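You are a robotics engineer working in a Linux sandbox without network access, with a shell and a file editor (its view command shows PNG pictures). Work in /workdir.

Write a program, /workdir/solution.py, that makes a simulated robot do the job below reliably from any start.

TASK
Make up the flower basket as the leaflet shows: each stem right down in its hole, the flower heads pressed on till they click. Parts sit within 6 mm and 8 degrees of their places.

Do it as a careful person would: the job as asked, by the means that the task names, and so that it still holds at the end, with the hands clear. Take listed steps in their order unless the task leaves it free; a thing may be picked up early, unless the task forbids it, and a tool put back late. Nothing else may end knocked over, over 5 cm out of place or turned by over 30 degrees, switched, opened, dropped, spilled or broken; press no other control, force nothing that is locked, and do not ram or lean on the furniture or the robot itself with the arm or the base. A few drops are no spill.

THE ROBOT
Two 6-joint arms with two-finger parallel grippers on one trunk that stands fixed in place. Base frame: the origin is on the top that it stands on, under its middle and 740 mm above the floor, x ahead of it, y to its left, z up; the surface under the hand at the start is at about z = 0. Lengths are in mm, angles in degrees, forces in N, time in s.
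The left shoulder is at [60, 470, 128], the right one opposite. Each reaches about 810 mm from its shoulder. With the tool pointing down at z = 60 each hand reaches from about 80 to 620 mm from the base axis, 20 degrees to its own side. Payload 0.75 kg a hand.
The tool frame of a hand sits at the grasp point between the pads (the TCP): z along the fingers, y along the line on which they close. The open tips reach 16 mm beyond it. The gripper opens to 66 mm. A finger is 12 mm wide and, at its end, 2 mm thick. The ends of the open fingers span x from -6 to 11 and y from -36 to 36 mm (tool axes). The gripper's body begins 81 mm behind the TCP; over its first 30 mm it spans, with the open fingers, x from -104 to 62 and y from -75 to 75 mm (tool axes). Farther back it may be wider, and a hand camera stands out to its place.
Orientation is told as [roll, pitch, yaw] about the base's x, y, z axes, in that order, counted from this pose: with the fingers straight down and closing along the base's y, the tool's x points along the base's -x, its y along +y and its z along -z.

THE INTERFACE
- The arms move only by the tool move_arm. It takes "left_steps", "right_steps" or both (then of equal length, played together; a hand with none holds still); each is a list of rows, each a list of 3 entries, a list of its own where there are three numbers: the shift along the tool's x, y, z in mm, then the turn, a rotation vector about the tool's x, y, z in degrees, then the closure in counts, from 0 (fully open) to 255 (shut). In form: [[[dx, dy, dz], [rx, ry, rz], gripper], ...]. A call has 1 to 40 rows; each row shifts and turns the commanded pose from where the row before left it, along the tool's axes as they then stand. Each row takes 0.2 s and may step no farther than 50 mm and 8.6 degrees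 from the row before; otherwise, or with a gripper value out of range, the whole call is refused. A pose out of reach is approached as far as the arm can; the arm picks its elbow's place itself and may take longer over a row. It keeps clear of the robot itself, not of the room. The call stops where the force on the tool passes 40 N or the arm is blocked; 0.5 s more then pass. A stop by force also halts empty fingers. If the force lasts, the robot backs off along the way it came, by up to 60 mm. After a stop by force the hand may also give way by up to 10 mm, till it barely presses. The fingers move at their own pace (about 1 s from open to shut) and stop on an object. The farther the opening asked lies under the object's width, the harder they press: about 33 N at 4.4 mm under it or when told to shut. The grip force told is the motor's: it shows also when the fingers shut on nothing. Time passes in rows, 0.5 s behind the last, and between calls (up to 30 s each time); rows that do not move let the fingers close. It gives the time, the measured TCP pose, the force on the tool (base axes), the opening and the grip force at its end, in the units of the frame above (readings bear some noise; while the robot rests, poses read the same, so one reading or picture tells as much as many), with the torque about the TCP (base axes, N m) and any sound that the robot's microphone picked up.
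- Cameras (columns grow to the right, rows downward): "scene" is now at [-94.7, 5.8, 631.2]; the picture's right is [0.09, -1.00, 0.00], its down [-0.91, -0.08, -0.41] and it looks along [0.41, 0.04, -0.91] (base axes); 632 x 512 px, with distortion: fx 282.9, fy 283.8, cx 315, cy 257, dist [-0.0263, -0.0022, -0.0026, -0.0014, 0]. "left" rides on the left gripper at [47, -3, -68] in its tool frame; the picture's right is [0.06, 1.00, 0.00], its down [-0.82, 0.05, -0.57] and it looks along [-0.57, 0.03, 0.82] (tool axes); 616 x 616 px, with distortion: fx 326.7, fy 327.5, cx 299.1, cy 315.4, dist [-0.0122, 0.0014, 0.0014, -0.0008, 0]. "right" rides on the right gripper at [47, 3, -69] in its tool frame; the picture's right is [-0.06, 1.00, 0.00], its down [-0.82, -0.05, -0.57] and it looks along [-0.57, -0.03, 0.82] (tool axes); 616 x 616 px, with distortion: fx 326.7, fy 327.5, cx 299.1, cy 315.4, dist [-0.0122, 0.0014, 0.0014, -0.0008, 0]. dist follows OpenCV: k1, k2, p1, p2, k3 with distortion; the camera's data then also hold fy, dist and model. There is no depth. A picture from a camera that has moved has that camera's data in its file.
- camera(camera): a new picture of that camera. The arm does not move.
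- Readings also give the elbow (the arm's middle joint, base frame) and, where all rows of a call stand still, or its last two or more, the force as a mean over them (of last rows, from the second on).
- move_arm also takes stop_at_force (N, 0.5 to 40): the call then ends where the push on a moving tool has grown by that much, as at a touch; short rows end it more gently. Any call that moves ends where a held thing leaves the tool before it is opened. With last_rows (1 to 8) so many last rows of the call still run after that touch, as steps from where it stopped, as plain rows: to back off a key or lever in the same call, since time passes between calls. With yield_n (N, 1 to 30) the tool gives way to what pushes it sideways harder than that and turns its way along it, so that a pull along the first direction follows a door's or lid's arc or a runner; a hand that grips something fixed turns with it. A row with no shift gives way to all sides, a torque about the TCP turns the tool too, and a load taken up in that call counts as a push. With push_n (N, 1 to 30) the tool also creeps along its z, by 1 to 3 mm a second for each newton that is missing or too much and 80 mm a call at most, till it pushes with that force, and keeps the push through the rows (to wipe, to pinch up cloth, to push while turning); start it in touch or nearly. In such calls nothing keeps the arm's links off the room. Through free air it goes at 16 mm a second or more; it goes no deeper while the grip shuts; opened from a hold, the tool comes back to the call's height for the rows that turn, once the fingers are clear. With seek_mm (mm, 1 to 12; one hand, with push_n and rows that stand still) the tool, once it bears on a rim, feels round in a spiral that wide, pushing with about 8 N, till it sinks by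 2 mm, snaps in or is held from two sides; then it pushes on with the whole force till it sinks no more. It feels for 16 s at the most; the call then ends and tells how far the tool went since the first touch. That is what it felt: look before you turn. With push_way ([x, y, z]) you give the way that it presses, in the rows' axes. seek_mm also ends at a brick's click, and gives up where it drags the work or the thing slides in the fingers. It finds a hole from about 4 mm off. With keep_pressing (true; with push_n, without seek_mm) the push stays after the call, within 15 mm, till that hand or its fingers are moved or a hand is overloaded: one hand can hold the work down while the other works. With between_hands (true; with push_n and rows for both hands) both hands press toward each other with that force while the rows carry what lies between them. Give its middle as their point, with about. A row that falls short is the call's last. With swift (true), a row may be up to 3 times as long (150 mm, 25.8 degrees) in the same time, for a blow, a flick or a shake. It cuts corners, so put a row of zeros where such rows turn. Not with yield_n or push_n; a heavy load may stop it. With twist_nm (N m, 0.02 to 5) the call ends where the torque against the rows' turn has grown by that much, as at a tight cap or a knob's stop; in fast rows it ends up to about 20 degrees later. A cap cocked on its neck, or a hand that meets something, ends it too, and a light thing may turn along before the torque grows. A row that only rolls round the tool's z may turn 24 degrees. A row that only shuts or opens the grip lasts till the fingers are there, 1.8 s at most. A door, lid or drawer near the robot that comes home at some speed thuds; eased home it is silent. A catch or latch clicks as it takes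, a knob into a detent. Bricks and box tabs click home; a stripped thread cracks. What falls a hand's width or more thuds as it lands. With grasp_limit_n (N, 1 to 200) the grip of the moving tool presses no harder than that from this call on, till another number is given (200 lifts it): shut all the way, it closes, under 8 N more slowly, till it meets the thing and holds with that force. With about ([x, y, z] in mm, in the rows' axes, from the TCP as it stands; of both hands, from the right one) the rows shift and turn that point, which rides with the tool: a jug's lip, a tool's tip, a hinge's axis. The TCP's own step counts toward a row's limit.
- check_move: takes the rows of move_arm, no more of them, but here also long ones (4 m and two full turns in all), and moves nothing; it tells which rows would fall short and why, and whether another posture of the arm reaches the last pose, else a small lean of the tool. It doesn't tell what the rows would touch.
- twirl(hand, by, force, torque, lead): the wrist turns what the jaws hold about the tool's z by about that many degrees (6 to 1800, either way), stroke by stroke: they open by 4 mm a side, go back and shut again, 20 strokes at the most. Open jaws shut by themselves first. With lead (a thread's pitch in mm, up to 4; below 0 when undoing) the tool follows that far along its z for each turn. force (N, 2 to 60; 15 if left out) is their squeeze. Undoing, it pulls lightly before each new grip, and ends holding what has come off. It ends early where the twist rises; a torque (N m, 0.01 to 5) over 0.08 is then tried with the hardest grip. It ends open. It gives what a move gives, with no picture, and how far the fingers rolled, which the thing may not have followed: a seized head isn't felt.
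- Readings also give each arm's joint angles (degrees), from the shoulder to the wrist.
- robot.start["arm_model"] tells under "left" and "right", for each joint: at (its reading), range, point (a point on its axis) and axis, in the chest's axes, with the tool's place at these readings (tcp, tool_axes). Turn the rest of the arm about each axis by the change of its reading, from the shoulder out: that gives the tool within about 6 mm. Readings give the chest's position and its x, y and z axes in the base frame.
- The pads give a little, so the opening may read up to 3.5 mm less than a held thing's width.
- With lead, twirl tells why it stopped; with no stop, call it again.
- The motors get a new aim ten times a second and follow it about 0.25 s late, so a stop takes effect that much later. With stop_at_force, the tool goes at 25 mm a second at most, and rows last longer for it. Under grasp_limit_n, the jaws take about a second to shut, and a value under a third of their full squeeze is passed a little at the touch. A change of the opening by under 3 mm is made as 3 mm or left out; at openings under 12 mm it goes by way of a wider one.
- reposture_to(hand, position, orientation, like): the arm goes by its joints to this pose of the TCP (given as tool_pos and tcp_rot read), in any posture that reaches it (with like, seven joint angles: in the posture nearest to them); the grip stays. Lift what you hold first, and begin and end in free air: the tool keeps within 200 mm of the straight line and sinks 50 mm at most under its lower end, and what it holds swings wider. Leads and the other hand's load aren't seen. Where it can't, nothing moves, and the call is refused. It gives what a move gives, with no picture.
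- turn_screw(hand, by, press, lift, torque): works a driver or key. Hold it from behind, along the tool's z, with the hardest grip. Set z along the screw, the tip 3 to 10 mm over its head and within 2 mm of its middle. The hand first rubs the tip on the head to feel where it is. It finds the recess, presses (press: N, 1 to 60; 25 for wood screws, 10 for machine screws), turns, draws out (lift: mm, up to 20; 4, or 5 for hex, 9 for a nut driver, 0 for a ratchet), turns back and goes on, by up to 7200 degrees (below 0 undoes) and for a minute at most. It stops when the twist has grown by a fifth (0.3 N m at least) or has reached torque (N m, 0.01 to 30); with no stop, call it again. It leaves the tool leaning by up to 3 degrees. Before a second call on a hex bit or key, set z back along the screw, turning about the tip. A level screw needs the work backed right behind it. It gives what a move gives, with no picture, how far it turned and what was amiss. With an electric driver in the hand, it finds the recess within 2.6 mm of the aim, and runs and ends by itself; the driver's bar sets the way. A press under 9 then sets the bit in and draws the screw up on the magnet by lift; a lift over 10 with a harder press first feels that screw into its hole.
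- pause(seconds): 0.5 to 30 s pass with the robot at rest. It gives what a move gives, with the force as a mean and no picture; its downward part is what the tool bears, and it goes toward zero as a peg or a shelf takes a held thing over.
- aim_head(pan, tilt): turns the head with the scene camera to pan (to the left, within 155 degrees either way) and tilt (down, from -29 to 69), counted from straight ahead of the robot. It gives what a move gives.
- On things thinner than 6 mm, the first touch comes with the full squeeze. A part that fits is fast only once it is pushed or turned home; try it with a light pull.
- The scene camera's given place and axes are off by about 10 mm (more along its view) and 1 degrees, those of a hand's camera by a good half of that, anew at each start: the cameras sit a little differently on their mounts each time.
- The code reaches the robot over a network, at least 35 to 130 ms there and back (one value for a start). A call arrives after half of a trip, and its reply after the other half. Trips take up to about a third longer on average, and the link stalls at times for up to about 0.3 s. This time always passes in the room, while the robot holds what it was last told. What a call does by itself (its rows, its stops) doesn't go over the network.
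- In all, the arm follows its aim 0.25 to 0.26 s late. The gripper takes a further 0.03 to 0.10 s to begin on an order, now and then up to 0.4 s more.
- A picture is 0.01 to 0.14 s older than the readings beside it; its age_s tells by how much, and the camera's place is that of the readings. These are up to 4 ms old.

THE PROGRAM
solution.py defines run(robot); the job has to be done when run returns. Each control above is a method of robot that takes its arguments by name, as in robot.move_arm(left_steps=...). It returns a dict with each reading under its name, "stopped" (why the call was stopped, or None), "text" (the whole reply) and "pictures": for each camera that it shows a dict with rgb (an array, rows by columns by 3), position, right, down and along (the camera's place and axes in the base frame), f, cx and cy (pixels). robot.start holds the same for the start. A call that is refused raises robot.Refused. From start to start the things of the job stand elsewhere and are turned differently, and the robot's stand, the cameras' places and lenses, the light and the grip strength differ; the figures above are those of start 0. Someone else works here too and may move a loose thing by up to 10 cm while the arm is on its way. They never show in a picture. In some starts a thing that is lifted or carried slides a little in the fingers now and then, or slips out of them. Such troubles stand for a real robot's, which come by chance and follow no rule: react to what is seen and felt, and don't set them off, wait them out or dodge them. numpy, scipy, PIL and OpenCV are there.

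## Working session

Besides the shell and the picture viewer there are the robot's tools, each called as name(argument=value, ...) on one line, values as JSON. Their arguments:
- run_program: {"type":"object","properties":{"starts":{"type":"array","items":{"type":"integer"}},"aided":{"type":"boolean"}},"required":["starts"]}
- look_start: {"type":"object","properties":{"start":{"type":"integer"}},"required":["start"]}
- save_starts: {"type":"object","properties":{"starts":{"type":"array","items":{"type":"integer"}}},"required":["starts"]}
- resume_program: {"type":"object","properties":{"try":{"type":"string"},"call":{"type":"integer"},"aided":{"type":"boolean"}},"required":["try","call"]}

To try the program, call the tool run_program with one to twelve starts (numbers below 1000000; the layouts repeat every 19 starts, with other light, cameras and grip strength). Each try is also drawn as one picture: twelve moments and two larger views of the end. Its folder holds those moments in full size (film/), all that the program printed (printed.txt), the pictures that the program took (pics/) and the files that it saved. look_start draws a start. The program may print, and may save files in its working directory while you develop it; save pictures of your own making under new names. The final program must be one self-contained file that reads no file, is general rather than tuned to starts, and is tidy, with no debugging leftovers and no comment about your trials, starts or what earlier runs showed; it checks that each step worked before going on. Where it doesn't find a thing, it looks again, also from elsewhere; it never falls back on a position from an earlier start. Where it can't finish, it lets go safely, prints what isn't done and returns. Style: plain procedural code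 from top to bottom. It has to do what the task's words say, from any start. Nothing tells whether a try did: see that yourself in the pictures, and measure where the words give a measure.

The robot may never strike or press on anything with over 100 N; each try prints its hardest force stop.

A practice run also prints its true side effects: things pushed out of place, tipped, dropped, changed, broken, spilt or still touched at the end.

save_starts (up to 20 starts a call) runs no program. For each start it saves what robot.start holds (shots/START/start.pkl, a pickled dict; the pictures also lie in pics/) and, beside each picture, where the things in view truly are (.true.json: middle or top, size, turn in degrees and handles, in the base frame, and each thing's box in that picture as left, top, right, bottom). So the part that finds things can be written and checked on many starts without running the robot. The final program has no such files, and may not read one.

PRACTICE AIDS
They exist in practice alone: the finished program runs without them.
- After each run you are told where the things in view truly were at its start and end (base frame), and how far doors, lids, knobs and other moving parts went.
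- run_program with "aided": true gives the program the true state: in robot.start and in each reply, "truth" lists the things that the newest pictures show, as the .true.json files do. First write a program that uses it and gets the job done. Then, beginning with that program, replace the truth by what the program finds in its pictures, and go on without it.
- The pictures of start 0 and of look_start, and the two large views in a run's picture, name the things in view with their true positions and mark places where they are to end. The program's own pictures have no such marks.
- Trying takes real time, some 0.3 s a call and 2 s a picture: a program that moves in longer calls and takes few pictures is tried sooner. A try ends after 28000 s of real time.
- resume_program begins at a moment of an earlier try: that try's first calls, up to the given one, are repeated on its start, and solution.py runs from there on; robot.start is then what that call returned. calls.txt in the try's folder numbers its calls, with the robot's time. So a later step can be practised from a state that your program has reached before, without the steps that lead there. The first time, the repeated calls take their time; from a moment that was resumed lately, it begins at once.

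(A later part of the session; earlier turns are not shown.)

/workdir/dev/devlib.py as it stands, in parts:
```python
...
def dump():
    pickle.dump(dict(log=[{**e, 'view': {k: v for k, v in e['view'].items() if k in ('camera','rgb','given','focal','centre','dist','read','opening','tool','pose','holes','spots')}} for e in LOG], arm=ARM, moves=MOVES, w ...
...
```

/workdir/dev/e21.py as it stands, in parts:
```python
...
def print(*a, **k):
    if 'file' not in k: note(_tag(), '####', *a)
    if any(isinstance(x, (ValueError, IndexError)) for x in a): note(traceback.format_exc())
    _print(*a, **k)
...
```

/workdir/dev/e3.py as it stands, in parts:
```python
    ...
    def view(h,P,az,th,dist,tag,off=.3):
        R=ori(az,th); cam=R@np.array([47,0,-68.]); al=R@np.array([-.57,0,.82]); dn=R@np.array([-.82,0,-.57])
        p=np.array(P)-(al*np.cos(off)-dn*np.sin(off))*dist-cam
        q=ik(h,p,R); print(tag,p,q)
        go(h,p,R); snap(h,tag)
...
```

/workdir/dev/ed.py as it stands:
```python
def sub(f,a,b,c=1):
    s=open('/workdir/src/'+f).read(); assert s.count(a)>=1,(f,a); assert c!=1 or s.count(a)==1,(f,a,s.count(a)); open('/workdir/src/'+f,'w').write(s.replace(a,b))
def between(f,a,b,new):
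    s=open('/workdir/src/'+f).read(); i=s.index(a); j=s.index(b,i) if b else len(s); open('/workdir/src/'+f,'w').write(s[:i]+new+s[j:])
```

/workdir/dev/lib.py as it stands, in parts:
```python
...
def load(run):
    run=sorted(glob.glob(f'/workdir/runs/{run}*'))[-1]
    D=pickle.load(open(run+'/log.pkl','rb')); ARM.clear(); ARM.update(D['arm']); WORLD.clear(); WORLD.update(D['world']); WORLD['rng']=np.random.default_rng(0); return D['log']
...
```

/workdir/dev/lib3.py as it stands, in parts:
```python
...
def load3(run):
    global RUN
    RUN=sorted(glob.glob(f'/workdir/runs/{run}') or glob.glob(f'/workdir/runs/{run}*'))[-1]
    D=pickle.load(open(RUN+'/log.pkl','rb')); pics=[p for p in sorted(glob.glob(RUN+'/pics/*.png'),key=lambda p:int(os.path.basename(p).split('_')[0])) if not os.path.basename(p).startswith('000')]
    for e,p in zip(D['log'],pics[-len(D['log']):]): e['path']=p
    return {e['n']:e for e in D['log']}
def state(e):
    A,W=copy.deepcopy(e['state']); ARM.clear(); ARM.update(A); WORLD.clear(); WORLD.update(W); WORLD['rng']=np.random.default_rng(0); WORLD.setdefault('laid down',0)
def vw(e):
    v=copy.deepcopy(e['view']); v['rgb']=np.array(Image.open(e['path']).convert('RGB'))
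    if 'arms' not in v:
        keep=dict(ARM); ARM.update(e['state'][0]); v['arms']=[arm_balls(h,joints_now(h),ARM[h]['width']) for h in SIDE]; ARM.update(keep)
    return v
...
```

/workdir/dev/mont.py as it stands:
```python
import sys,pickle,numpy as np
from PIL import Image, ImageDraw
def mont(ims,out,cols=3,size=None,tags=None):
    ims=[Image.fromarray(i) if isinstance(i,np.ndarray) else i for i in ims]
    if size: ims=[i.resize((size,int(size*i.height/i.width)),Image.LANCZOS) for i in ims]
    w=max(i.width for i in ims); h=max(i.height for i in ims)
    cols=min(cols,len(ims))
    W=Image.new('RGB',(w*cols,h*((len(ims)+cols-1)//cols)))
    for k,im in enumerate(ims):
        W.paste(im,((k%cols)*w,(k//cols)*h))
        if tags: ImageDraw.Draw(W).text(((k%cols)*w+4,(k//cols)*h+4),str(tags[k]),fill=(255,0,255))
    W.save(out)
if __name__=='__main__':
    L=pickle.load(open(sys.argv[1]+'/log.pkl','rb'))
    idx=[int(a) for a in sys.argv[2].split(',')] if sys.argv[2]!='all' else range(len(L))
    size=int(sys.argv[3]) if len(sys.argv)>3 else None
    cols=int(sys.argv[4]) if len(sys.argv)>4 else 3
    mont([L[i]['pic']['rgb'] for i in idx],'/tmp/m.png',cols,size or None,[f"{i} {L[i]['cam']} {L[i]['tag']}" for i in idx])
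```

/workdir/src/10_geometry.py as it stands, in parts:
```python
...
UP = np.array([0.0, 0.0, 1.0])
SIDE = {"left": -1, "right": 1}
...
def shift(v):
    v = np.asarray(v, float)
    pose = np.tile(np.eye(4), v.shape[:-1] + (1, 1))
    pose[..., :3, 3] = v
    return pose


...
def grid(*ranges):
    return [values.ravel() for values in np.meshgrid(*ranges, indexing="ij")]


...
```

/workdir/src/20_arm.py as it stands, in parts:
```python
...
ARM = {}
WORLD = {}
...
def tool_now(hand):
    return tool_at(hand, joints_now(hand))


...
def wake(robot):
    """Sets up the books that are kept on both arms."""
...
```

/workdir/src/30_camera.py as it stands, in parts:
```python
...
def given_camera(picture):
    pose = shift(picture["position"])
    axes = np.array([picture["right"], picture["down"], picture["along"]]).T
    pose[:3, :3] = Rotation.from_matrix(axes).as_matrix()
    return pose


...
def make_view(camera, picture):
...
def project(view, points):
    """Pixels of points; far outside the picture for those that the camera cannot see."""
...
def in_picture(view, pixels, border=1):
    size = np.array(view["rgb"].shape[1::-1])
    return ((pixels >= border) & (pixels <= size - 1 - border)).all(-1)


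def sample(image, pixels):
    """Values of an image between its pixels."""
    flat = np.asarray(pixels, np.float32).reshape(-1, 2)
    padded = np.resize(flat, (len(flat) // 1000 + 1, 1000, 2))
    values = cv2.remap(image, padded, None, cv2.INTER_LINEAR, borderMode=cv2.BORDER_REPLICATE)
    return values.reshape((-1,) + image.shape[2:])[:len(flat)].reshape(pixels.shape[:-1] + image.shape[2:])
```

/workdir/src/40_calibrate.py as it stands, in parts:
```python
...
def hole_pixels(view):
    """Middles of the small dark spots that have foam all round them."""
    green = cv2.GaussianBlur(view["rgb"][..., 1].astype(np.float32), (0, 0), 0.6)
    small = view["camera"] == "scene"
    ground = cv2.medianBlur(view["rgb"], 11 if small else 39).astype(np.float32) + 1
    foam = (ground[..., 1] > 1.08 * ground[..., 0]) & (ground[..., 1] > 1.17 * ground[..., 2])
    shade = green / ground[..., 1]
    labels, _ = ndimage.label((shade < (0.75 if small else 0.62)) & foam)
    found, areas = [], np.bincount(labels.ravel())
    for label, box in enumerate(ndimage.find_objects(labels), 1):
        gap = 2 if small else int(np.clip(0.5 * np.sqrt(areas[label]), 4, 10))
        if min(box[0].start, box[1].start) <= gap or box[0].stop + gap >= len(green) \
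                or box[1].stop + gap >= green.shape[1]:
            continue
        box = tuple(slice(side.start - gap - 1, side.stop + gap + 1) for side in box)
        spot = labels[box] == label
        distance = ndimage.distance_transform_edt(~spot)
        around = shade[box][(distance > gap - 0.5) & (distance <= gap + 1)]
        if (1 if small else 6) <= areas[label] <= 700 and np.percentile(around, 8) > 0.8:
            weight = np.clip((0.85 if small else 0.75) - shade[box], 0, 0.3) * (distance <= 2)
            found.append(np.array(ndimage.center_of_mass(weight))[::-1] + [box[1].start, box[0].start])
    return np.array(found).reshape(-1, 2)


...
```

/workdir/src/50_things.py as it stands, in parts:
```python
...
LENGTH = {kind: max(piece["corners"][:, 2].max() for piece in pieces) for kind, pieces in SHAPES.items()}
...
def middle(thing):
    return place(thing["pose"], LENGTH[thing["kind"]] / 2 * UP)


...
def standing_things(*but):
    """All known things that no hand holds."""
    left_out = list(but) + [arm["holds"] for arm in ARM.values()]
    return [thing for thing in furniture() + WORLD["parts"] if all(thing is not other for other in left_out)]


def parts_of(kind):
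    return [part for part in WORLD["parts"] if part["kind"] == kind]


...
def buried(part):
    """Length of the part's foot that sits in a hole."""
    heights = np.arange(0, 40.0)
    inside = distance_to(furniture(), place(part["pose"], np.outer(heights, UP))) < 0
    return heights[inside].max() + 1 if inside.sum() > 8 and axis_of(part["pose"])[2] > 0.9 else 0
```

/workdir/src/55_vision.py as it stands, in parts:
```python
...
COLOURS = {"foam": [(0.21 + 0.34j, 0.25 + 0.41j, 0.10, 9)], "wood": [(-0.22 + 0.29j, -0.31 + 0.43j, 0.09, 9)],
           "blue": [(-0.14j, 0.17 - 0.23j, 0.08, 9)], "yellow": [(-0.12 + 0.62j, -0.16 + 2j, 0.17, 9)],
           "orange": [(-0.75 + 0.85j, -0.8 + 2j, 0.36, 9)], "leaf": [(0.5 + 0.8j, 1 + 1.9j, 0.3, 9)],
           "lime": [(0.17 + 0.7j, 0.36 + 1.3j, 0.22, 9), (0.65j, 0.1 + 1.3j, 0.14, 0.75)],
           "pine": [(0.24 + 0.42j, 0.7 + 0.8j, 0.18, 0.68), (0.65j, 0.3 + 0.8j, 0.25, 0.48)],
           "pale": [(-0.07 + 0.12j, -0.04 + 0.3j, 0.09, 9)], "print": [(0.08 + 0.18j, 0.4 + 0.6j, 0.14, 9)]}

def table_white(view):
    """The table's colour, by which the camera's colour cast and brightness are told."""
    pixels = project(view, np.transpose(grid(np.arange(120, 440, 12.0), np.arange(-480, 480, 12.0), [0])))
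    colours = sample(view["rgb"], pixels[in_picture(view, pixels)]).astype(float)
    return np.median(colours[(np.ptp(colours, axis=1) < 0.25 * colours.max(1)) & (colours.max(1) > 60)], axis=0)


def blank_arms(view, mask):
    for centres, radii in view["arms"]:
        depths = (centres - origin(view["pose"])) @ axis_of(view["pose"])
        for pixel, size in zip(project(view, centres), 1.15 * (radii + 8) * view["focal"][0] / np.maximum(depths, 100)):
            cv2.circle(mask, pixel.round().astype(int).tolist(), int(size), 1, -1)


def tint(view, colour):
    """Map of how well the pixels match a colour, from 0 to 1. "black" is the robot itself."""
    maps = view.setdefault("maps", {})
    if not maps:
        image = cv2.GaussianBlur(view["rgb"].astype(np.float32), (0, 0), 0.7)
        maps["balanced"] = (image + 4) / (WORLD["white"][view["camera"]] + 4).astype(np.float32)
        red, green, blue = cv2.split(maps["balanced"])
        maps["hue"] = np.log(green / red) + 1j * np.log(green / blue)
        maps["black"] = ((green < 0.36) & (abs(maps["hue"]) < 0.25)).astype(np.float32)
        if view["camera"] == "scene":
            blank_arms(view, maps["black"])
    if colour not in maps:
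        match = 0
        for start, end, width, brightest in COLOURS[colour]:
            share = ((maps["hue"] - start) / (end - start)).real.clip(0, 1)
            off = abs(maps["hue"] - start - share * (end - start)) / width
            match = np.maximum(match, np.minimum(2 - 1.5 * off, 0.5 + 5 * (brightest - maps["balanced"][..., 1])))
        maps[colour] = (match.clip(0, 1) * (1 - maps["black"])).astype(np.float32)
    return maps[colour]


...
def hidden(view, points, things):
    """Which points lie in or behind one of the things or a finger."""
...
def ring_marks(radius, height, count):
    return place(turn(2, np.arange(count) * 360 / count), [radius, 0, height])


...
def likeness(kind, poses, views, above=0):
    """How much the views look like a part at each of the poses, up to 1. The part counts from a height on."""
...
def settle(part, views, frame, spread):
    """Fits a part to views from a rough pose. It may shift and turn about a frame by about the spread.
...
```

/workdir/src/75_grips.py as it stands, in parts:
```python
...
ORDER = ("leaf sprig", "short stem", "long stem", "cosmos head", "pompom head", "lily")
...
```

save_starts(starts=[1060,1061,1062,1063,1064,1065,1066,1067,1068,1069,1070,1071,1072,1073,1074,1075,1076,1077,1078,1079])

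```text
shots/1060: start.pkl, pics/000_scene.true.json, pics/000_right.true.json, pics/000_left.true.json
shots/1061: start.pkl, pics/000_scene.true.json, pics/000_right.true.json, pics/000_left.true.json
shots/1062: start.pkl, pics/000_scene.true.json, pics/000_right.true.json, pics/000_left.true.json
shots/1063: start.pkl, pics/000_scene.true.json, pics/000_right.true.json, pics/000_left.true.json
shots/1064: start.pkl, pics/000_scene.true.json, pics/000_right.true.json, pics/000_left.true.json
shots/1065: start.pkl, pics/000_scene.true.json, pics/000_right.true.json, pics/000_left.true.json
shots/1066: start.pkl, pics/000_scene.true.json, pics/000_right.true.json, pics/000_left.true.json
shots/1067: start.pkl, pics/000_scene.true.json, pics/000_right.true.json, pics/000_left.true.json
shots/1068: start.pkl, pics/000_scene.true.json, pics/000_right.true.json, pics/000_left.true.json
shots/1069: start.pkl, pics/000_scene.true.json, pics/000_right.true.json, pics/000_left.true.json
shots/1070: start.pkl, pics/000_scene.true.json, pics/000_right.true.json, pics/000_left.true.json
shots/1071: start.pkl, pics/000_scene.true.json, pics/000_right.true.json, pics/000_left.true.json
shots/1072: start.pkl, pics/000_scene.true.json, pics/000_right.true.json, pics/000_left.true.json
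shots/1073: start.pkl, pics/000_scene.true.json, pics/000_right.true.json, pics/000_left.true.json
shots/1074: start.pkl, pics/000_scene.true.json, pics/000_right.true.json, pics/000_left.true.json
shots/1075: start.pkl, pics/000_scene.true.json, pics/000_right.true.json, pics/000_left.true.json
shots/1076: start.pkl, pics/000_scene.true.json, pics/000_right.true.json, pics/000_left.true.json
shots/1077: start.pkl, pics/000_scene.true.json, pics/000_right.true.json, pics/000_left.true.json
shots/1078: start.pkl, pics/000_scene.true.json, pics/000_right.true.json, pics/000_left.true.json
shots/1079: start.pkl, pics/000_scene.true.json, pics/000_right.true.json, pics/000_left.true.json
```

save_starts(starts=[1080,1081,1082,1083,1084,1085,1086,1087,1088,1089,1090,1091,1092,1093,1094,1095,1096,1097,1098,1099])

```text
shots/1080: start.pkl, pics/000_scene.true.json, pics/000_right.true.json, pics/000_left.true.json
shots/1081: start.pkl, pics/000_scene.true.json, pics/000_right.true.json, pics/000_left.true.json
shots/1082: start.pkl, pics/000_scene.true.json, pics/000_right.true.json, pics/000_left.true.json
shots/1083: start.pkl, pics/000_scene.true.json, pics/000_right.true.json, pics/000_left.true.json
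shots/1084: start.pkl, pics/000_scene.true.json, pics/000_right.true.json, pics/000_left.true.json
shots/1085: start.pkl, pics/000_scene.true.json, pics/000_right.true.json, pics/000_left.true.json
shots/1086: start.pkl, pics/000_scene.true.json, pics/000_right.true.json, pics/000_left.true.json
shots/1087: start.pkl, pics/000_scene.true.json, pics/000_right.true.json, pics/000_left.true.json
shots/1088: start.pkl, pics/000_scene.true.json, pics/000_right.true.json, pics/000_left.true.json
shots/1089: start.pkl, pics/000_scene.true.json, pics/000_right.true.json, pics/000_left.true.json
shots/1090: start.pkl, pics/000_scene.true.json, pics/000_right.true.json, pics/000_left.true.json
shots/1091: start.pkl, pics/000_scene.true.json, pics/000_right.true.json, pics/000_left.true.json
shots/1092: start.pkl, pics/000_scene.true.json, pics/000_right.true.json, pics/000_left.true.json
shots/1093: start.pkl, pics/000_scene.true.json, pics/000_right.true.json, pics/000_left.true.json
shots/1094: start.pkl, pics/000_scene.true.json, pics/000_right.true.json, pics/000_left.true.json
shots/1095: start.pkl, pics/000_scene.true.json, pics/000_right.true.json, pics/000_left.true.json
shots/1096: start.pkl, pics/000_scene.true.json, pics/000_right.true.json, pics/000_left.true.json
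shots/1097: start.pkl, pics/000_scene.true.json, pics/000_right.true.json, pics/000_left.true.json
shots/1098: start.pkl, pics/000_scene.true.json, pics/000_right.true.json, pics/000_left.true.json
shots/1099: start.pkl, pics/000_scene.true.json, pics/000_right.true.json, pics/000_left.true.json
```

save_starts(starts=[1100,1101,1102,1103,1104,1105,1106,1107,1108,1109,1110,1111,1112,1113,1114,1115,1116,1117,1118,97])

```text
shots/1100: start.pkl, pics/000_scene.true.json, pics/000_right.true.json, pics/000_left.true.json
shots/1101: start.pkl, pics/000_scene.true.json, pics/000_right.true.json, pics/000_left.true.json
shots/1102: start.pkl, pics/000_scene.true.json, pics/000_right.true.json, pics/000_left.true.json
shots/1103: start.pkl, pics/000_scene.true.json, pics/000_right.true.json, pics/000_left.true.json
shots/1104: start.pkl, pics/000_scene.true.json, pics/000_right.true.json, pics/000_left.true.json
shots/1105: start.pkl, pics/000_scene.true.json, pics/000_right.true.json, pics/000_left.true.json
shots/1106: start.pkl, pics/000_scene.true.json, pics/000_right.true.json, pics/000_left.true.json
shots/1107: start.pkl, pics/000_scene.true.json, pics/000_right.true.json, pics/000_left.true.json
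shots/1108: start.pkl, pics/000_scene.true.json, pics/000_right.true.json, pics/000_left.true.json
shots/1109: start.pkl, pics/000_scene.true.json, pics/000_right.true.json, pics/000_left.true.json
shots/1110: start.pkl, pics/000_scene.true.json, pics/000_right.true.json, pics/000_left.true.json
shots/1111: start.pkl, pics/000_scene.true.json, pics/000_right.true.json, pics/000_left.true.json
shots/1112: start.pkl, pics/000_scene.true.json, pics/000_right.true.json, pics/000_left.true.json
shots/1113: start.pkl, pics/000_scene.true.json, pics/000_right.true.json, pics/000_left.true.json
shots/1114: start.pkl, pics/000_scene.true.json, pics/000_right.true.json, pics/000_left.true.json
shots/1115: start.pkl, pics/000_scene.true.json, pics/000_right.true.json, pics/000_left.true.json
shots/1116: start.pkl, pics/000_scene.true.json, pics/000_right.true.json, pics/000_left.true.json
shots/1117: start.pkl, pics/000_scene.true.json, pics/000_right.true.json, pics/000_left.true.json
shots/1118: start.pkl, pics/000_scene.true.json, pics/000_right.true.json, pics/000_left.true.json
shots/97: start.pkl, pics/000_scene.true.json, pics/000_right.true.json, pics/000_left.true.json
```

```bash
cd /workdir
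ls shots | wc -l; cat dev/lib.py | head -30; python -c "
import json;d=json.load(open('shots/1000/pics/000_right.true.json'));print(str(d)[:700])"; df -h /workdir | tail -1
```

```text
139
import glob,sys,os
sys.path.insert(0,'/workdir/dev')
for f in sorted(glob.glob('/workdir/src/*.py')): exec(compile(open(f).read(),f,'exec'))
exec(open('/workdir/dev/devlib.py').read())
from mont import mont
from PIL import Image
def load(run):
    run=sorted(glob.glob(f'/workdir/runs/{run}*'))[-1]
    D=pickle.load(open(run+'/log.pkl','rb')); ARM.clear(); ARM.update(D['arm']); WORLD.clear(); WORLD.update(D['world']); WORLD['rng']=np.random.default_rng(0); return D['log']
def rectify(view,foot,axis,length,half=28,res=0.1):
    # picture laid onto the plane through the axis that faces the camera
    side=unit(np.cross(axis,foot-origin(view['pose'])))
    s,t=np.meshgrid(np.arange(length+4,-4,-res),np.arange(-half,half,res),indexing='ij')
    im=sample(view['rgb'],project(view,foot+s[...,None]*axis+t[...,None]*side))
    im=(255*(im/255.)**.7).astype(np.uint8)
    for k in range(0,int(length)+4,10):
        y=int((length+4-k)/res); cv2.line(im,(0,y),(25,y),(255,0,0),1); cv2.putText(im,str(k),(0,y),0,.5,(255,0,0))
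    for k in range(-20,21,10): x=int((k+half)/res); cv2.line(im,(x,0),(x,15),(255,0,0),1)
    return im
def plot(Y,title='',w=800,h=330,X=None):
    Y=np.atleast_2d(np.asarray(Y,float).T).T; im=np.full((h,w,3),255,np.uint8); lo,hi=np.nanmin(Y),np.nanmax(Y); X=np.arange(len(Y)) if X is None else np.asarray(X)
    fy=lambda v:int(h-15-(v-lo)/(hi-lo+1e-9)*(h-35)); fx=lambda v:int(45+(v-X.min())/(np.ptp(X)+1e-9)*(w-55))
    st=10**np.floor(np.log10((hi-lo)/2.5+1e-9)); st*=2 if (hi-lo)/st>12 else 1
    for v in np.arange(np.ceil(lo/st)*st,hi,st): cv2.line(im,(45,fy(v)),(w,fy(v)),(220,220,220)); cv2.putText(im,f'{v:.3g}',(0,fy(v)+4),0,.4,(0,0,0))
    for v in np.linspace(X.min(),X.max(),9): cv2.putText(im,f'{v:.0f}',(fx(v)-12,h-2),0,.4,(0,0,0))
    for k in range(Y.shape[1]): cv2.polylines(im,[np.array([[fx(x),fy(v)] for x,v in zip(X,Y[:,k]) if v==v])],False,[(255,0,0),(0,160,0),(0,0,255),(200,150,0),(200,0,200),(0,170,170)][k%6],1,cv2.LINE_AA)
    cv2.putText(im,title,(50,14),0,.5,(0,0,0)); return im
{'time_s': 0.0, 'things': [{'name': 'foam-filled basket', 'centre': [279.0, -35.0, 31.0], 'size': [160.0, 158.0, 62.0], 'yaw': -87.0, 'tilt': 0, 'foot_top_z': [0.0, 62.0], 'box': [455, -7, 622, 206]}, {'name': 'short stem', 'centre': [221.0, -184.0, 44.0], 'size': [12.0, 12.0, 79.0], 'yaw': -96.0, 'tilt': 0, 'foot_top_z': [4.0, 83.0], 'box': [381, -8, 413, 18]}, {'name': 'long stem', 'centre': [279.0, -190.0, 59.0], 'size': [12.0, 12.0, 109.0], 'yaw': -96.0, 'tilt': 0, 'foot_top_z': [4.0, 113.0], 'box': [367, 93, 405, 116]}, {'name': 'leaf sprig', 'centre': [202.0, -348.0, 48.0], 'size': [30.0, 29.0, 88.0], 'yaw': -96.0, 'tilt': 0, 'foot_top_z': [4.0, 92.0], 'box': [125, -7, 158, 3]}, {'name
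/dev/vda        252G   13G   69G  16% /
```

```bash
cd /workdir && cat > dev/wb1.py <<'E'
exec(open('/workdir/dev/lib3.py').read())
import json
class R: pass
def old_white(view):
    pixels = project(view, np.transpose(grid(np.arange(120, 440, 12.0), np.arange(-480, 480, 12.0), [0])))
    colours = sample(view["rgb"], pixels[in_picture(view, pixels)]).astype(float)
    return np.median(colours[(np.ptp(colours, axis=1) < 0.25 * colours.max(1)) & (colours.max(1) > 60)], axis=0)
def new_white(view):
    pixels = project(view, np.transpose(grid(np.arange(120, 440, 12.0), np.arange(-480, 480, 12.0), [0])))
    colours = sample(cv2.blur(view["rgb"].astype(np.float32), (3, 3)), pixels[in_picture(view, pixels)]) + 4
    colours = colours[colours[:, 1] > 0.4 * np.percentile(colours[:, 1], 80)]
    hues = np.log(colours[:, 1:2] / colours[:, ::2]) @ [1, 1j]
    usual = [0] + [sum(COLOURS[colour][0][:2]) / 2 for colour in ("foam", "wood", "blue")]
    support = sum(np.sqrt((abs(hues - hues[:, None] - hue) < 0.05).sum(1)) for hue in usual)
    return np.median(colours[abs(hues - hues[support.argmax()]) < 0.07], axis=0) - 4
hue=lambda c:np.log((c[...,1:2]+4)/(c[...,::2]+4))@[1,1j]
rows=[]
if __name__=='__main__':
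  for d in sorted(glob.glob('/workdir/shots/*'),key=lambda d:int(d.split('/')[-1])):
    r=R(); r.start=pickle.load(open(d+'/start.pkl','rb')); wake(r)
    for cam,p in r.start['pictures'].items():
        v=make_view(cam,p); o,n=old_white(v),new_white(v)
        T=json.load(open(d+'/pics/000_scene.true.json'))['things']; b=[t for t in T if 'basket' in t['name']]
        f=np.nan
        if b:
            q=project(v,np.array(b[0]['centre'])*[1,1,0]+np.r_[ring_marks(20,55,12),ring_marks(45,55,24)]); q=q[in_picture(v,q)]
            if len(q)>10:
                c=sample(v['rgb'],q).astype(float); c=c[c[:,1]>.55*n[1]]
                if len(c)>8: f=np.median(hue(c).real)+1j*np.median(hue(c).imag)-hue(n)
        rows.append((int(d.split('/')[-1]),cam,o,n,hue(n),hue(o)-hue(n),f,(v['rgb'].max(2)>=254).mean()))
  pickle.dump(rows,open('/tmp/wb.pkl','wb'))
  for cam in ('scene','left','right'):
    Q=[r for r in rows if r[1]==cam]; H=np.array([r[4] for r in Q]); F=np.array([r[6] for r in Q]); P=[0,2,50,98,100]
    print(cam,'cast',np.percentile(H.real,P),np.percentile(H.imag,P),'green',np.percentile([r[3][1] for r in Q],P),'clip',np.percentile([r[7] for r in Q],[50,98,100]))
    print('   foam',np.nanpercentile(F.real,P),np.nanpercentile(np.where(np.isnan(F.real),np.nan,F.imag),P))
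    for r in Q:
        if not abs(r[5])<0.04 or abs(r[2][1]/r[3][1]-1)>.1 or abs(r[6]-.22-.36j)>.09: print('      ',r[0],r[2],r[3],np.round(r[5],2),np.round(r[6],2))
E
python dev/wb1.py 2>&1 | grep -v Warn
```

```text
scene cast [-0.05 -0.04  0.03  0.12  0.29] [-0.11 -0.04  0.05  0.12  0.16] green [105.37 115.43 143.35 171.87 187.38] clip [0.   0.03 0.03]
   foam [0.19 0.2  0.21 0.22 0.23] [0.34 0.34 0.36 0.37 0.38]
       97 [105. 109.  89.] [106.02 143.72 161.45] (-0.26+0.31j) (0.21+0.35j)
       1062 [118. 134. 115.] [116.91 147.37 158.49] (-0.1+0.22j) (0.22+0.36j)
left cast [-0.04 -0.02  0.03  0.1   0.12] [-0.09 -0.02  0.04  0.11  0.12] green [110.81 120.73 152.9  189.46 203.03] clip [0.   0.08 0.1 ]
   foam [0.2  0.21 0.22 0.23 0.23] [0.35 0.36 0.37 0.39 0.39]
       0 [127. 130. 123.] [144.87 147.73 139.56] -0j (0.22+0.39j)
       2 [111. 119. 123.] [132.18 139.94 143.36] (0.01-0.01j) (0.23+0.36j)
       3 [121. 119. 111.] [141.26 139.77 129.65] (-0.01-0.01j) (0.22+0.37j)
       4 [109. 118. 124.] [136.41 146.36 146.99] (0.01-0.04j) (0.22+0.38j)
       5 [97. 99. 93.] [119.95 122.62 111.54] (-0-0.03j) (0.21+0.37j)
       6 [113. 117. 112.] [155.72 159.6  143.36] (0.01-0.06j) (0.21+0.37j)
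       7 [ 94.  100.5 101. ] [132.91 140.26 131.94] (0.01-0.06j) (0.22+0.38j)
       8 [140. 153. 144.] [158.28 173.8  164.07] (-0+0j) (0.21+0.36j)
       11 [151. 158. 139.] [166.   166.18 156.61] (0.04+0.07j) nan
       13 [90. 95. 98.] [112.05 117.75 116.38] -0.04j (0.21+0.39j)
       14 [164.5 167.  157. ] [183.18 186.5  176.23] (-0+0j) (0.22+0.37j)
       15 [105. 110. 110.] [135.17 140.78 134.17] (0.01-0.05j) (0.22+0.37j)
       97 [110. 120. 119.] [141.31 152.74 151.59] (0.01+0j) (0.22+0.37j)
       1001 [124.5 133.  136.5] [153.65 164.29 158.9 ] (-0-0.06j) (0.21+0.36j)
       1002 [120. 121. 114.] [148.67 149.5  141.74] 0.01j (0.22+0.38j)
       1003 [115.5 119.5 123. ] [152.96 161.86 156.11] (-0.02-0.06j) (0.22+0.38j)
       1007 [139. 140. 135.] [160.32 161.33 156.73] 0.01j (0.22+0.38j)
       1009 [115. 123. 128.] [145.79 155.97 158.05] (-0-0.03j) (0.22+0.36j)
       1011 [109. 116. 116.] [132.22 140.37 139.2 ] -0.01j (0.22+0.38j)
       1012 [103. 106. 111.] [142.94 147.03 141.86] -0.08j (0.23+0.38j)
       1013 [123.  127.5 125.5] [140.6  145.37 142.36] -0.01j (0.21+0.36j)
       1014 [128. 139. 142.] [145.97 158.3  156.63] -0.03j (0.22+0.35j)
       1015 [91.  96.5 92.5] [118.7  126.03 118.73] (-0-0.02j) (0.22+0.37j)
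       1018 [171. 169. 148.] [189.64 182.14 167.7 ] (0.03+0.05j) nan
       1020 [89.  93.5 98. ] [117.92 123.36 117.79] -0.09j (0.23+0.38j)
       1021 [106. 107. 104.] [132.   134.95 130.86] (-0.01-0j) (0.22+0.38j)
       1022 [107. 110. 113.] [142.55 146.39 139.66] -0.07j (0.22+0.37j)
       1023 [152. 157. 147.] [179.02 183.95 172.38] 0j (0.22+0.37j)
       1025 [139. 140. 130.] [157.02 157.54 146.37] 0j (0.23+0.38j)
       1026 [125. 128. 123.] [143.9  147.82 140.9 ] (-0-0.01j) (0.22+0.38j)
       1028 [135. 139. 143.] [170.53 178.67 179.29] (-0.02-0.02j) (0.21+0.37j)
       1029 [ 99. 106. 109.] [132.95 141.06 136.02] (0.01-0.06j) (0.22+0.37j)
       1030 [109.5 110.  100.5] [141.05 142.57 125.75] (-0.01-0.03j) (0.22+0.37j)
       1031 [101.  103.  103.5] [129.04 132.08 128.81] (-0-0.03j) (0.22+0.38j)
       1032 [100.  107.5 105. ] [124.08 133.25 125.56] -0.04j (0.22+0.37j)
       1033 [103. 106. 110.] [145.71 146.26 136.6 ] (0.02-0.1j) (0.22+0.37j)
       1034 [118.5 119.  123.5] [160.51 165.98 158.72] (-0.03-0.08j) (0.22+0.37j)
       1039 [118. 117. 121.] [157.17 156.7  148.92] (-0.01-0.08j) (0.22+0.37j)
       1040 [127. 133. 134.] [153.8  162.03 160.45] (-0.01-0.02j) (0.22+0.38j)
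       1041 [104. 108. 106.] [129.27 134.58 130.43] (-0-0.01j) (0.22+0.38j)
       1043 [162. 166. 161.] [184.12 188.28 183.89] 0.01j (0.2+0.36j)
       1044 [150. 160. 156.] [167.99 178.08 174.25] (0.01+0j) (0.22+0.37j)
       1045 [169. 165. 152.] [190.78 186.91 171.64] (-0-0j) (0.22+0.37j)
       1047 [125. 133. 131.] [161.74 172.47 167.62] (-0-0.01j) (0.22+0.36j)
       1048 [133. 127. 126.] [164.78 162.42 151.03] (-0.03-0.06j) (0.2+0.36j)
       1049 [ 99.5 104.5 105. ] [128.18 135.17 130.82] (-0-0.04j) (0.22+0.39j)
       1050 [112.  118.5 121.5] [145.87 152.76 153.33] (0.01-0.02j) (0.22+0.38j)
       1052 [109. 109. 108.] [140.48 143.28 135.14] (-0.02-0.05j) (0.22+0.38j)
       1053 [116. 113. 115.] [158.34 153.91 144.85] -0.08j (0.21+0.38j)
       1056 [111. 110. 104.] [140.92 139.53 131.33] -0j (0.22+0.38j)
       1058 [107. 111. 112.] [137.16 143.7  142.17] (-0.01-0.02j) (0.22+0.38j)
       1059 [115. 123. 120.] [142.05 151.91 147.4 ] (-0-0.01j) (0.22+0.37j)
       1060 [123. 123. 120.] [150.2  152.9  142.77] (-0.02-0.04j) (0.23+0.39j)
       1064 [165. 174. 164.] [193.47 203.03 191.29] -0j (0.22+0.36j)
       1066 [115.  118.5 117.5] [151.49 155.48 153.18] -0.01j (0.21+0.37j)
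       1067 [103. 105.  98.] [116.   120.08 112.36] (-0.01+0j) (0.23+0.38j)
       1068 [125. 131. 128.] [156.27 163.58 158.63] -0.01j (0.22+0.38j)
       1069 [120.5 125.  124. ] [154.95 160.02 153.96] -0.03j (0.22+0.36j)
       1070 [102. 104. 102.] [139.12 136.18 121.71] (0.04-0.09j) (0.22+0.38j)
       1071 [111. 110. 111.] [144.6  144.27 135.01] (-0.01-0.07j) (0.22+0.38j)
       1072 [86. 87. 91.] [122.15 123.36 118.83] -0.08j (0.22+0.38j)
       1073 [139. 147. 132.] [150.41 153.34 144.71] (0.04+0.05j) nan
       1078 [131. 141. 140.] [148.72 161.73 162.26] (-0.01+0.01j) (0.22+0.38j)
       1079 [131.5 134.  126. ] [157.29 161.83 151.08] (-0.01-0.01j) (0.22+0.38j)
       1081 [142.5 146.  138. ] [166.73 172.22 162.84] (-0.01+0j) (0.22+0.38j)
       1083 [114. 120. 115.] [134.56 140.84 135.91] (0.01+0.01j) (0.23+0.38j)
       1085 [118. 120. 122.] [159.27 162.72 156.98] (-0-0.05j) (0.22+0.37j)
       1086 [ 99. 105. 101.] [112.78 120.94 116.02] (-0.01-0j) (0.22+0.38j)
       1087 [102.5 109.  104.5] [123.7  122.32 134.24] (0.07+0.13j) (0.21+0.37j)
       1088 [139. 142. 134.] [161.63 165.59 158.36] (-0+0.01j) (0.21+0.38j)
       1091 [ 94.  99. 105.] [137.37 142.23 138.05] (0.02-0.09j) (0.22+0.38j)
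       1092 [139. 140. 129.] [154.44 155.94 143.91] (-0+0j) (0.21+0.37j)
       1096 [90.  93.5 93. ] [116.92 122.12 116.42] (-0.01-0.04j) (0.22+0.37j)
       1097 [117.5 117.  112. ] [151.25 152.25 143.05] (-0.01-0.02j) (0.22+0.37j)
       1101 [120.5 126.  120. ] [137.16 142.93 137.92] 0.01j (0.21+0.37j)
       1102 [144. 146. 134.] [164.64 167.72 153.64] (-0-0j) (0.21+0.37j)
       1104 [127.5 135.  142. ] [167.4  177.14 172.7 ] -0.07j (0.21+0.36j)
       1105 [104. 107. 100.] [131.43 136.81 129.59] (-0.01+0.01j) (0.22+0.38j)
       1106 [95. 98. 92.] [107.02 110.81 105.21] (-0+0.01j) (0.22+0.37j)
       1108 [111. 118. 121.] [125.46 133.1  132.4 ] -0.03j (0.22+0.37j)
       1109 [107.  105.  103.5] [137.29 135.92 125.75] (-0.01-0.06j) (0.22+0.38j)
       1110 [ 97. 101. 105.] [140.06 142.98 137.15] (0.02-0.08j) (0.22+0.38j)
       1111 [164.5 178.  169. ] [180.55 190.5  187.49] (0.02+0.04j) nan
       1113 [108. 115. 114.] [120.5  129.28 129.88] (-0.01+0.01j) (0.21+0.39j)
       1115 [83. 87. 94.] [122.4  125.01 121.34] (0.02-0.1j) (0.22+0.38j)
       1116 [109.5 110.5 105. ] [141.62 144.85 131.24] (-0.01-0.05j) (0.22+0.37j)
       1117 [109. 122. 122.] [126.64 139.79 140.38] (0.01+0j) (0.22+0.38j)
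right cast [-0.07 -0.04  0.03  0.09  0.1 ] [-0.05 -0.02  0.05  0.12  0.15] green [102.42 117.85 147.48 177.97 186.36] clip [0.   0.04 0.08]
   foam [0.19 0.19 0.21 0.22 0.23] [0.33 0.34 0.36 0.38 0.38]
```

```bash
cd /workdir && cat > /tmp/ed4.py <<'E'
exec(open('/workdir/dev/ed.py').read())
between('55_vision.py','def table_white','def blank_arms','''def table_white(view):
    """The table's colour, by which the camera's colour cast and brightness are told. It is the colour that is
    common itself and makes the colours of the basket, the rack and the tray common too."""
    pixels = project(view, np.transpose(grid(np.arange(120, 440, 12.0), np.arange(-480, 480, 12.0), [0])))
    colours = sample(cv2.blur(view["rgb"].astype(np.float32), (3, 3)), pixels[in_picture(view, pixels)]) + 4
    colours = colours[colours[:, 1] > 0.4 * np.percentile(colours[:, 1], 80)]
    hues = np.log(colours[:, 1:2] / colours[:, ::2]) @ [1, 1j]
    common = [0] + [sum(COLOURS[colour][0][:2]) / 2 for colour in ("foam", "wood", "blue")]
    support = sum(np.sqrt((abs(hues - hues[:, None] - hue) < 0.05).sum(1)) for hue in common)
    return np.median(colours[abs(hues - hues[support.argmax()]) < 0.07], axis=0)


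''')
sub('55_vision.py','''(image + 4) / (WORLD["white"][view["camera"]] + 4).astype(np.float32)''','''(image + 4) / WORLD["white"][view["camera"]]''')
sub('40_calibrate.py','''    foam = (ground[..., 1] > 1.08 * ground[..., 0]) & (ground[..., 1] > 1.17 * ground[..., 2])
''','''    balanced = ground / WORLD["white"][view["camera"]]
    foam = (balanced[..., 1] > 1.06 * balanced[..., 0]) & (balanced[..., 1] > 1.13 * balanced[..., 2])
''')
E
python /tmp/ed4.py; cat > dev/wb2.py <<'E'
exec(open('/workdir/dev/lib3.py').read())
import json
from multiprocessing import Pool
def whites(run):
    out={}
    for cam in ('scene','left','right'):
        p=json.load(open(f'{run}/pics/000_{cam}.json')); p['rgb']=np.array(Image.open(f'{run}/pics/000_{cam}.png').convert('RGB'))
        v={"camera":cam,"rgb":p['rgb'],"pose":given_camera(p),"focal":np.array([p['f'],p.get('fy',p['f'])]),"centre":np.array([p['cx'],p['cy']]),"dist":np.array(p['dist'],float)}
        out[cam]=table_white(v)
    return out
def job(run):
    L=load3(run); ns=sorted(L); W=whites(RUN); out=[]
    for i,n in enumerate(ns[:-1]):
        e=L[n]
        if e['view']['camera']!='left' or e['stack'][-1] not in('watch','pick_up','measure','hover'): continue
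        res=[]
        for new in (0,1):
            state(e); WORLD['white']=W if new else {k:(x+4).astype(np.float32) for k,x in WORLD['white'].items()}
            v=vw(e); r=[]
            for p in WORLD['parts']:
                if 'hole' in p and in_picture(v,project(v,middle(p)),40) and not hidden(v,middle(p)[None]+10*UP,standing_things(p))[0] or any(p is a['holds'] for a in ARM.values()):
                    q=p['pose']
                    for h in SIDE:
                        if ARM[h]['holds'] is p: p['pose']=tool_now(h)@ARM[h]['in hand']
                    a=settle(p,[v],p['pose']@shift(LENGTH[p['kind']]/2*UP),[3,3,2,2,2,0]); r.append((p['kind'],a,likeness(p['kind'],p['pose'][None],[v],buried(p))[0])); p['pose']=q
            res.append(r)
        out+=[(a[0],a[1],b[1],a[2],b[2]) for a,b in zip(*res)]
    return run,W['left'][1]/(L[ns[0]]['state'][1]['white']['left'][1]+4),out
if __name__=='__main__':
    runs=[r.split('/')[-1] for r in sorted(glob.glob('/workdir/runs/026_*'))][:8]
    with Pool(2) as P: R=P.map(job,runs)
    for run,ratio,out in R:
        print(run,round(ratio,2),{k:np.mean([o[1:] for o in out if o[0]==k],0).round(2).tolist() for k in ORDER[:5]})
E
time OMP_NUM_THREADS=1 python dev/wb2.py
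```

```text
026_start20 1.02 {'leaf sprig': [0.79, 0.79, 0.62, 0.62], 'short stem': [0.82, 0.82, 0.75, 0.75], 'long stem': [0.61, 0.6, 0.47, 0.46], 'cosmos head': [0.71, 0.71, 0.44, 0.44], 'pompom head': [0.83, 0.83, 0.73, 0.73]}
026_start22 1.28 {'leaf sprig': [0.76, 0.73, 0.6, 0.59], 'short stem': [0.8, 0.81, 0.68, 0.72], 'long stem': [0.68, 0.67, 0.43, 0.51], 'cosmos head': [0.72, 0.73, 0.51, 0.52], 'pompom head': [0.84, 0.84, 0.75, 0.76]}
026_start23 1.37 {'leaf sprig': [0.77, 0.76, 0.62, 0.61], 'short stem': [0.79, 0.79, 0.66, 0.7], 'long stem': [0.69, 0.65, 0.39, 0.51], 'cosmos head': [0.71, 0.72, 0.46, 0.5], 'pompom head': [0.81, 0.83, 0.74, 0.73]}
026_start25 1.16 {'leaf sprig': [0.75, 0.74, 0.63, 0.63], 'short stem': [0.78, 0.79, 0.7, 0.7], 'long stem': [0.73, 0.69, 0.59, 0.59], 'cosmos head': [0.69, 0.7, 0.46, 0.47], 'pompom head': [0.82, 0.82, 0.75, 0.75]}
026_start29 1.1 {'leaf sprig': [0.73, 0.72, 0.62, 0.62], 'short stem': [0.77, 0.77, 0.66, 0.66], 'long stem': [0.58, 0.5, 0.46, 0.41], 'cosmos head': [0.7, 0.7, 0.45, 0.46], 'pompom head': [0.77, 0.77, 0.73, 0.73]}
026_start30 1.03 {'leaf sprig': [0.77, 0.77, 0.57, 0.57], 'short stem': [0.79, 0.79, 0.65, 0.65], 'long stem': [0.61, 0.6, 0.51, 0.5], 'cosmos head': [0.75, 0.75, 0.45, 0.45], 'pompom head': [0.83, 0.83, 0.68, 0.7]}
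026_start31 1.06 {'leaf sprig': [0.75, 0.75, 0.58, 0.58], 'short stem': [0.81, 0.82, 0.77, 0.77], 'long stem': [0.65, 0.62, 0.46, 0.44], 'cosmos head': [0.73, 0.73, 0.47, 0.47], 'pompom head': [0.83, 0.83, 0.76, 0.76]}
026_start33 1.22 {'leaf sprig': [0.74, 0.73, 0.57, 0.57], 'short stem': [0.85, 0.85, 0.78, 0.79], 'long stem': [0.74, 0.67, 0.52, 0.53], 'cosmos head': [0.73, 0.73, 0.5, 0.5], 'pompom head': [0.79, 0.79, 0.69, 0.7]}
real	1m10.272s
user	2m14.049s
sys	0m1.135s
```

```bash
cd /workdir && cat > dev/wb3.py <<'E'
__name__='x'
exec(open('/workdir/dev/wb2.py').read())
__name__='__main__'
TH=(0.68,0.62,0.56,0.5)
def job(run):
    L=load3(run); ns=sorted(L); W=whites(RUN); out=[]
    for i,n in enumerate(ns[:-1]):
        e=L[n]
        if e['view']['camera']=='scene' or e['stack'][-1] not in('watch','pick_up','measure','hover','set_in_place') or i%2: continue
        res=[]
        for th in TH:
            COLOURS['pine'][0]=COLOURS['pine'][0][:3]+(th,)
            state(e); WORLD['white']=W
            v=vw(e); r=[]
            for p in parts_of('long stem'):
                held=[h for h in SIDE if ARM[h]['holds'] is p]
                if in_picture(v,project(v,middle(p)),40) and not hidden(v,middle(p)[None]+30*UP,standing_things(p))[0] or held:
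                    q=p['pose']
                    for h in held: p['pose']=tool_now(h)@ARM[h]['in hand']
                    a=settle(p,[v],p['pose']@shift(LENGTH[p['kind']]/2*UP),[3,3,2,2,2,0]); r.append(('held' if held else 'set' if 'hole' in p else 'rack',a,likeness(p['kind'],p['pose'][None],[v],buried(p))[0])); p['pose']=q
            res.append(r)
        out+=[(e['view']['camera'],a[0][0],[x[1:] for x in a]) for a in zip(*res)]
    return out
runs=[r.split('/')[-1] for r in sorted(glob.glob('/workdir/runs/026_*'))]
with Pool(2) as P: R=P.map(job,runs)
for cam in SIDE:
    for k in ('held','set','rack'):
        A=np.array([o[2] for r in R for o in r if o[:2]==(cam,k)])
        if len(A): print(cam,k,len(A),'agree',A[:,:,0].mean(0),'p10',np.percentile(A[:,:,0],10,axis=0),'like',A[:,:,1].mean(0),np.percentile(A[:,:,1],10,axis=0))
for r,run in zip(R,runs): print(run,np.mean([o[2] for o in r],0).sum(1))
E
time OMP_NUM_THREADS=1 python dev/wb3.py
```

```text
left held 38 agree [0.89 0.9  0.9  0.91] p10 [0.82 0.86 0.86 0.87] like [0.72 0.73 0.72 0.65] [0.6  0.62 0.63 0.5 ]
left set 380 agree [0.57 0.63 0.68 0.68] p10 [0.24 0.3  0.36 0.37] like [0.44 0.47 0.47 0.46] [0.07 0.07 0.07 0.06]
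left rack 286 agree [0.57 0.57 0.57 0.56] p10 [0. 0. 0. 0.] like [0.38 0.38 0.38 0.36] [0. 0. 0. 0.]
right held 36 agree [0.86 0.88 0.89 0.89] p10 [0.8  0.83 0.85 0.87] like [0.75 0.77 0.79 0.76] [0.62 0.63 0.66 0.67]
right set 423 agree [0.7  0.74 0.77 0.77] p10 [0.47 0.56 0.62 0.64] like [0.45 0.47 0.47 0.47] [0.12 0.15 0.13 0.12]
right rack 99 agree [0.83 0.82 0.78 0.75] p10 [0.65 0.65 0.64 0.59] like [0.73 0.7  0.67 0.64] [0.17 0.17 0.17 0.16]
026_start20 [1.09 1.14 1.16 1.15]
026_start22 [1.28 1.31 1.3  1.24]
026_start23 [1.05 1.08 1.07 1.04]
026_start25 [1.11 1.14 1.15 1.1 ]
026_start29 [1.03 1.11 1.18 1.21]
026_start30 [1.12 1.16 1.18 1.2 ]
026_start31 [1.14 1.2  1.23 1.22]
026_start33 [1.21 1.24 1.23 1.18]
026_start36 [1.15 1.19 1.24 1.27]
026_start37 [1.19 1.24 1.25 1.23]
026_start40 [1.03 1.08 1.1  1.08]
026_start46 [1.12 1.19 1.23 1.23]
real	2m17.592s
user	4m22.985s
sys	0m2.236s
```

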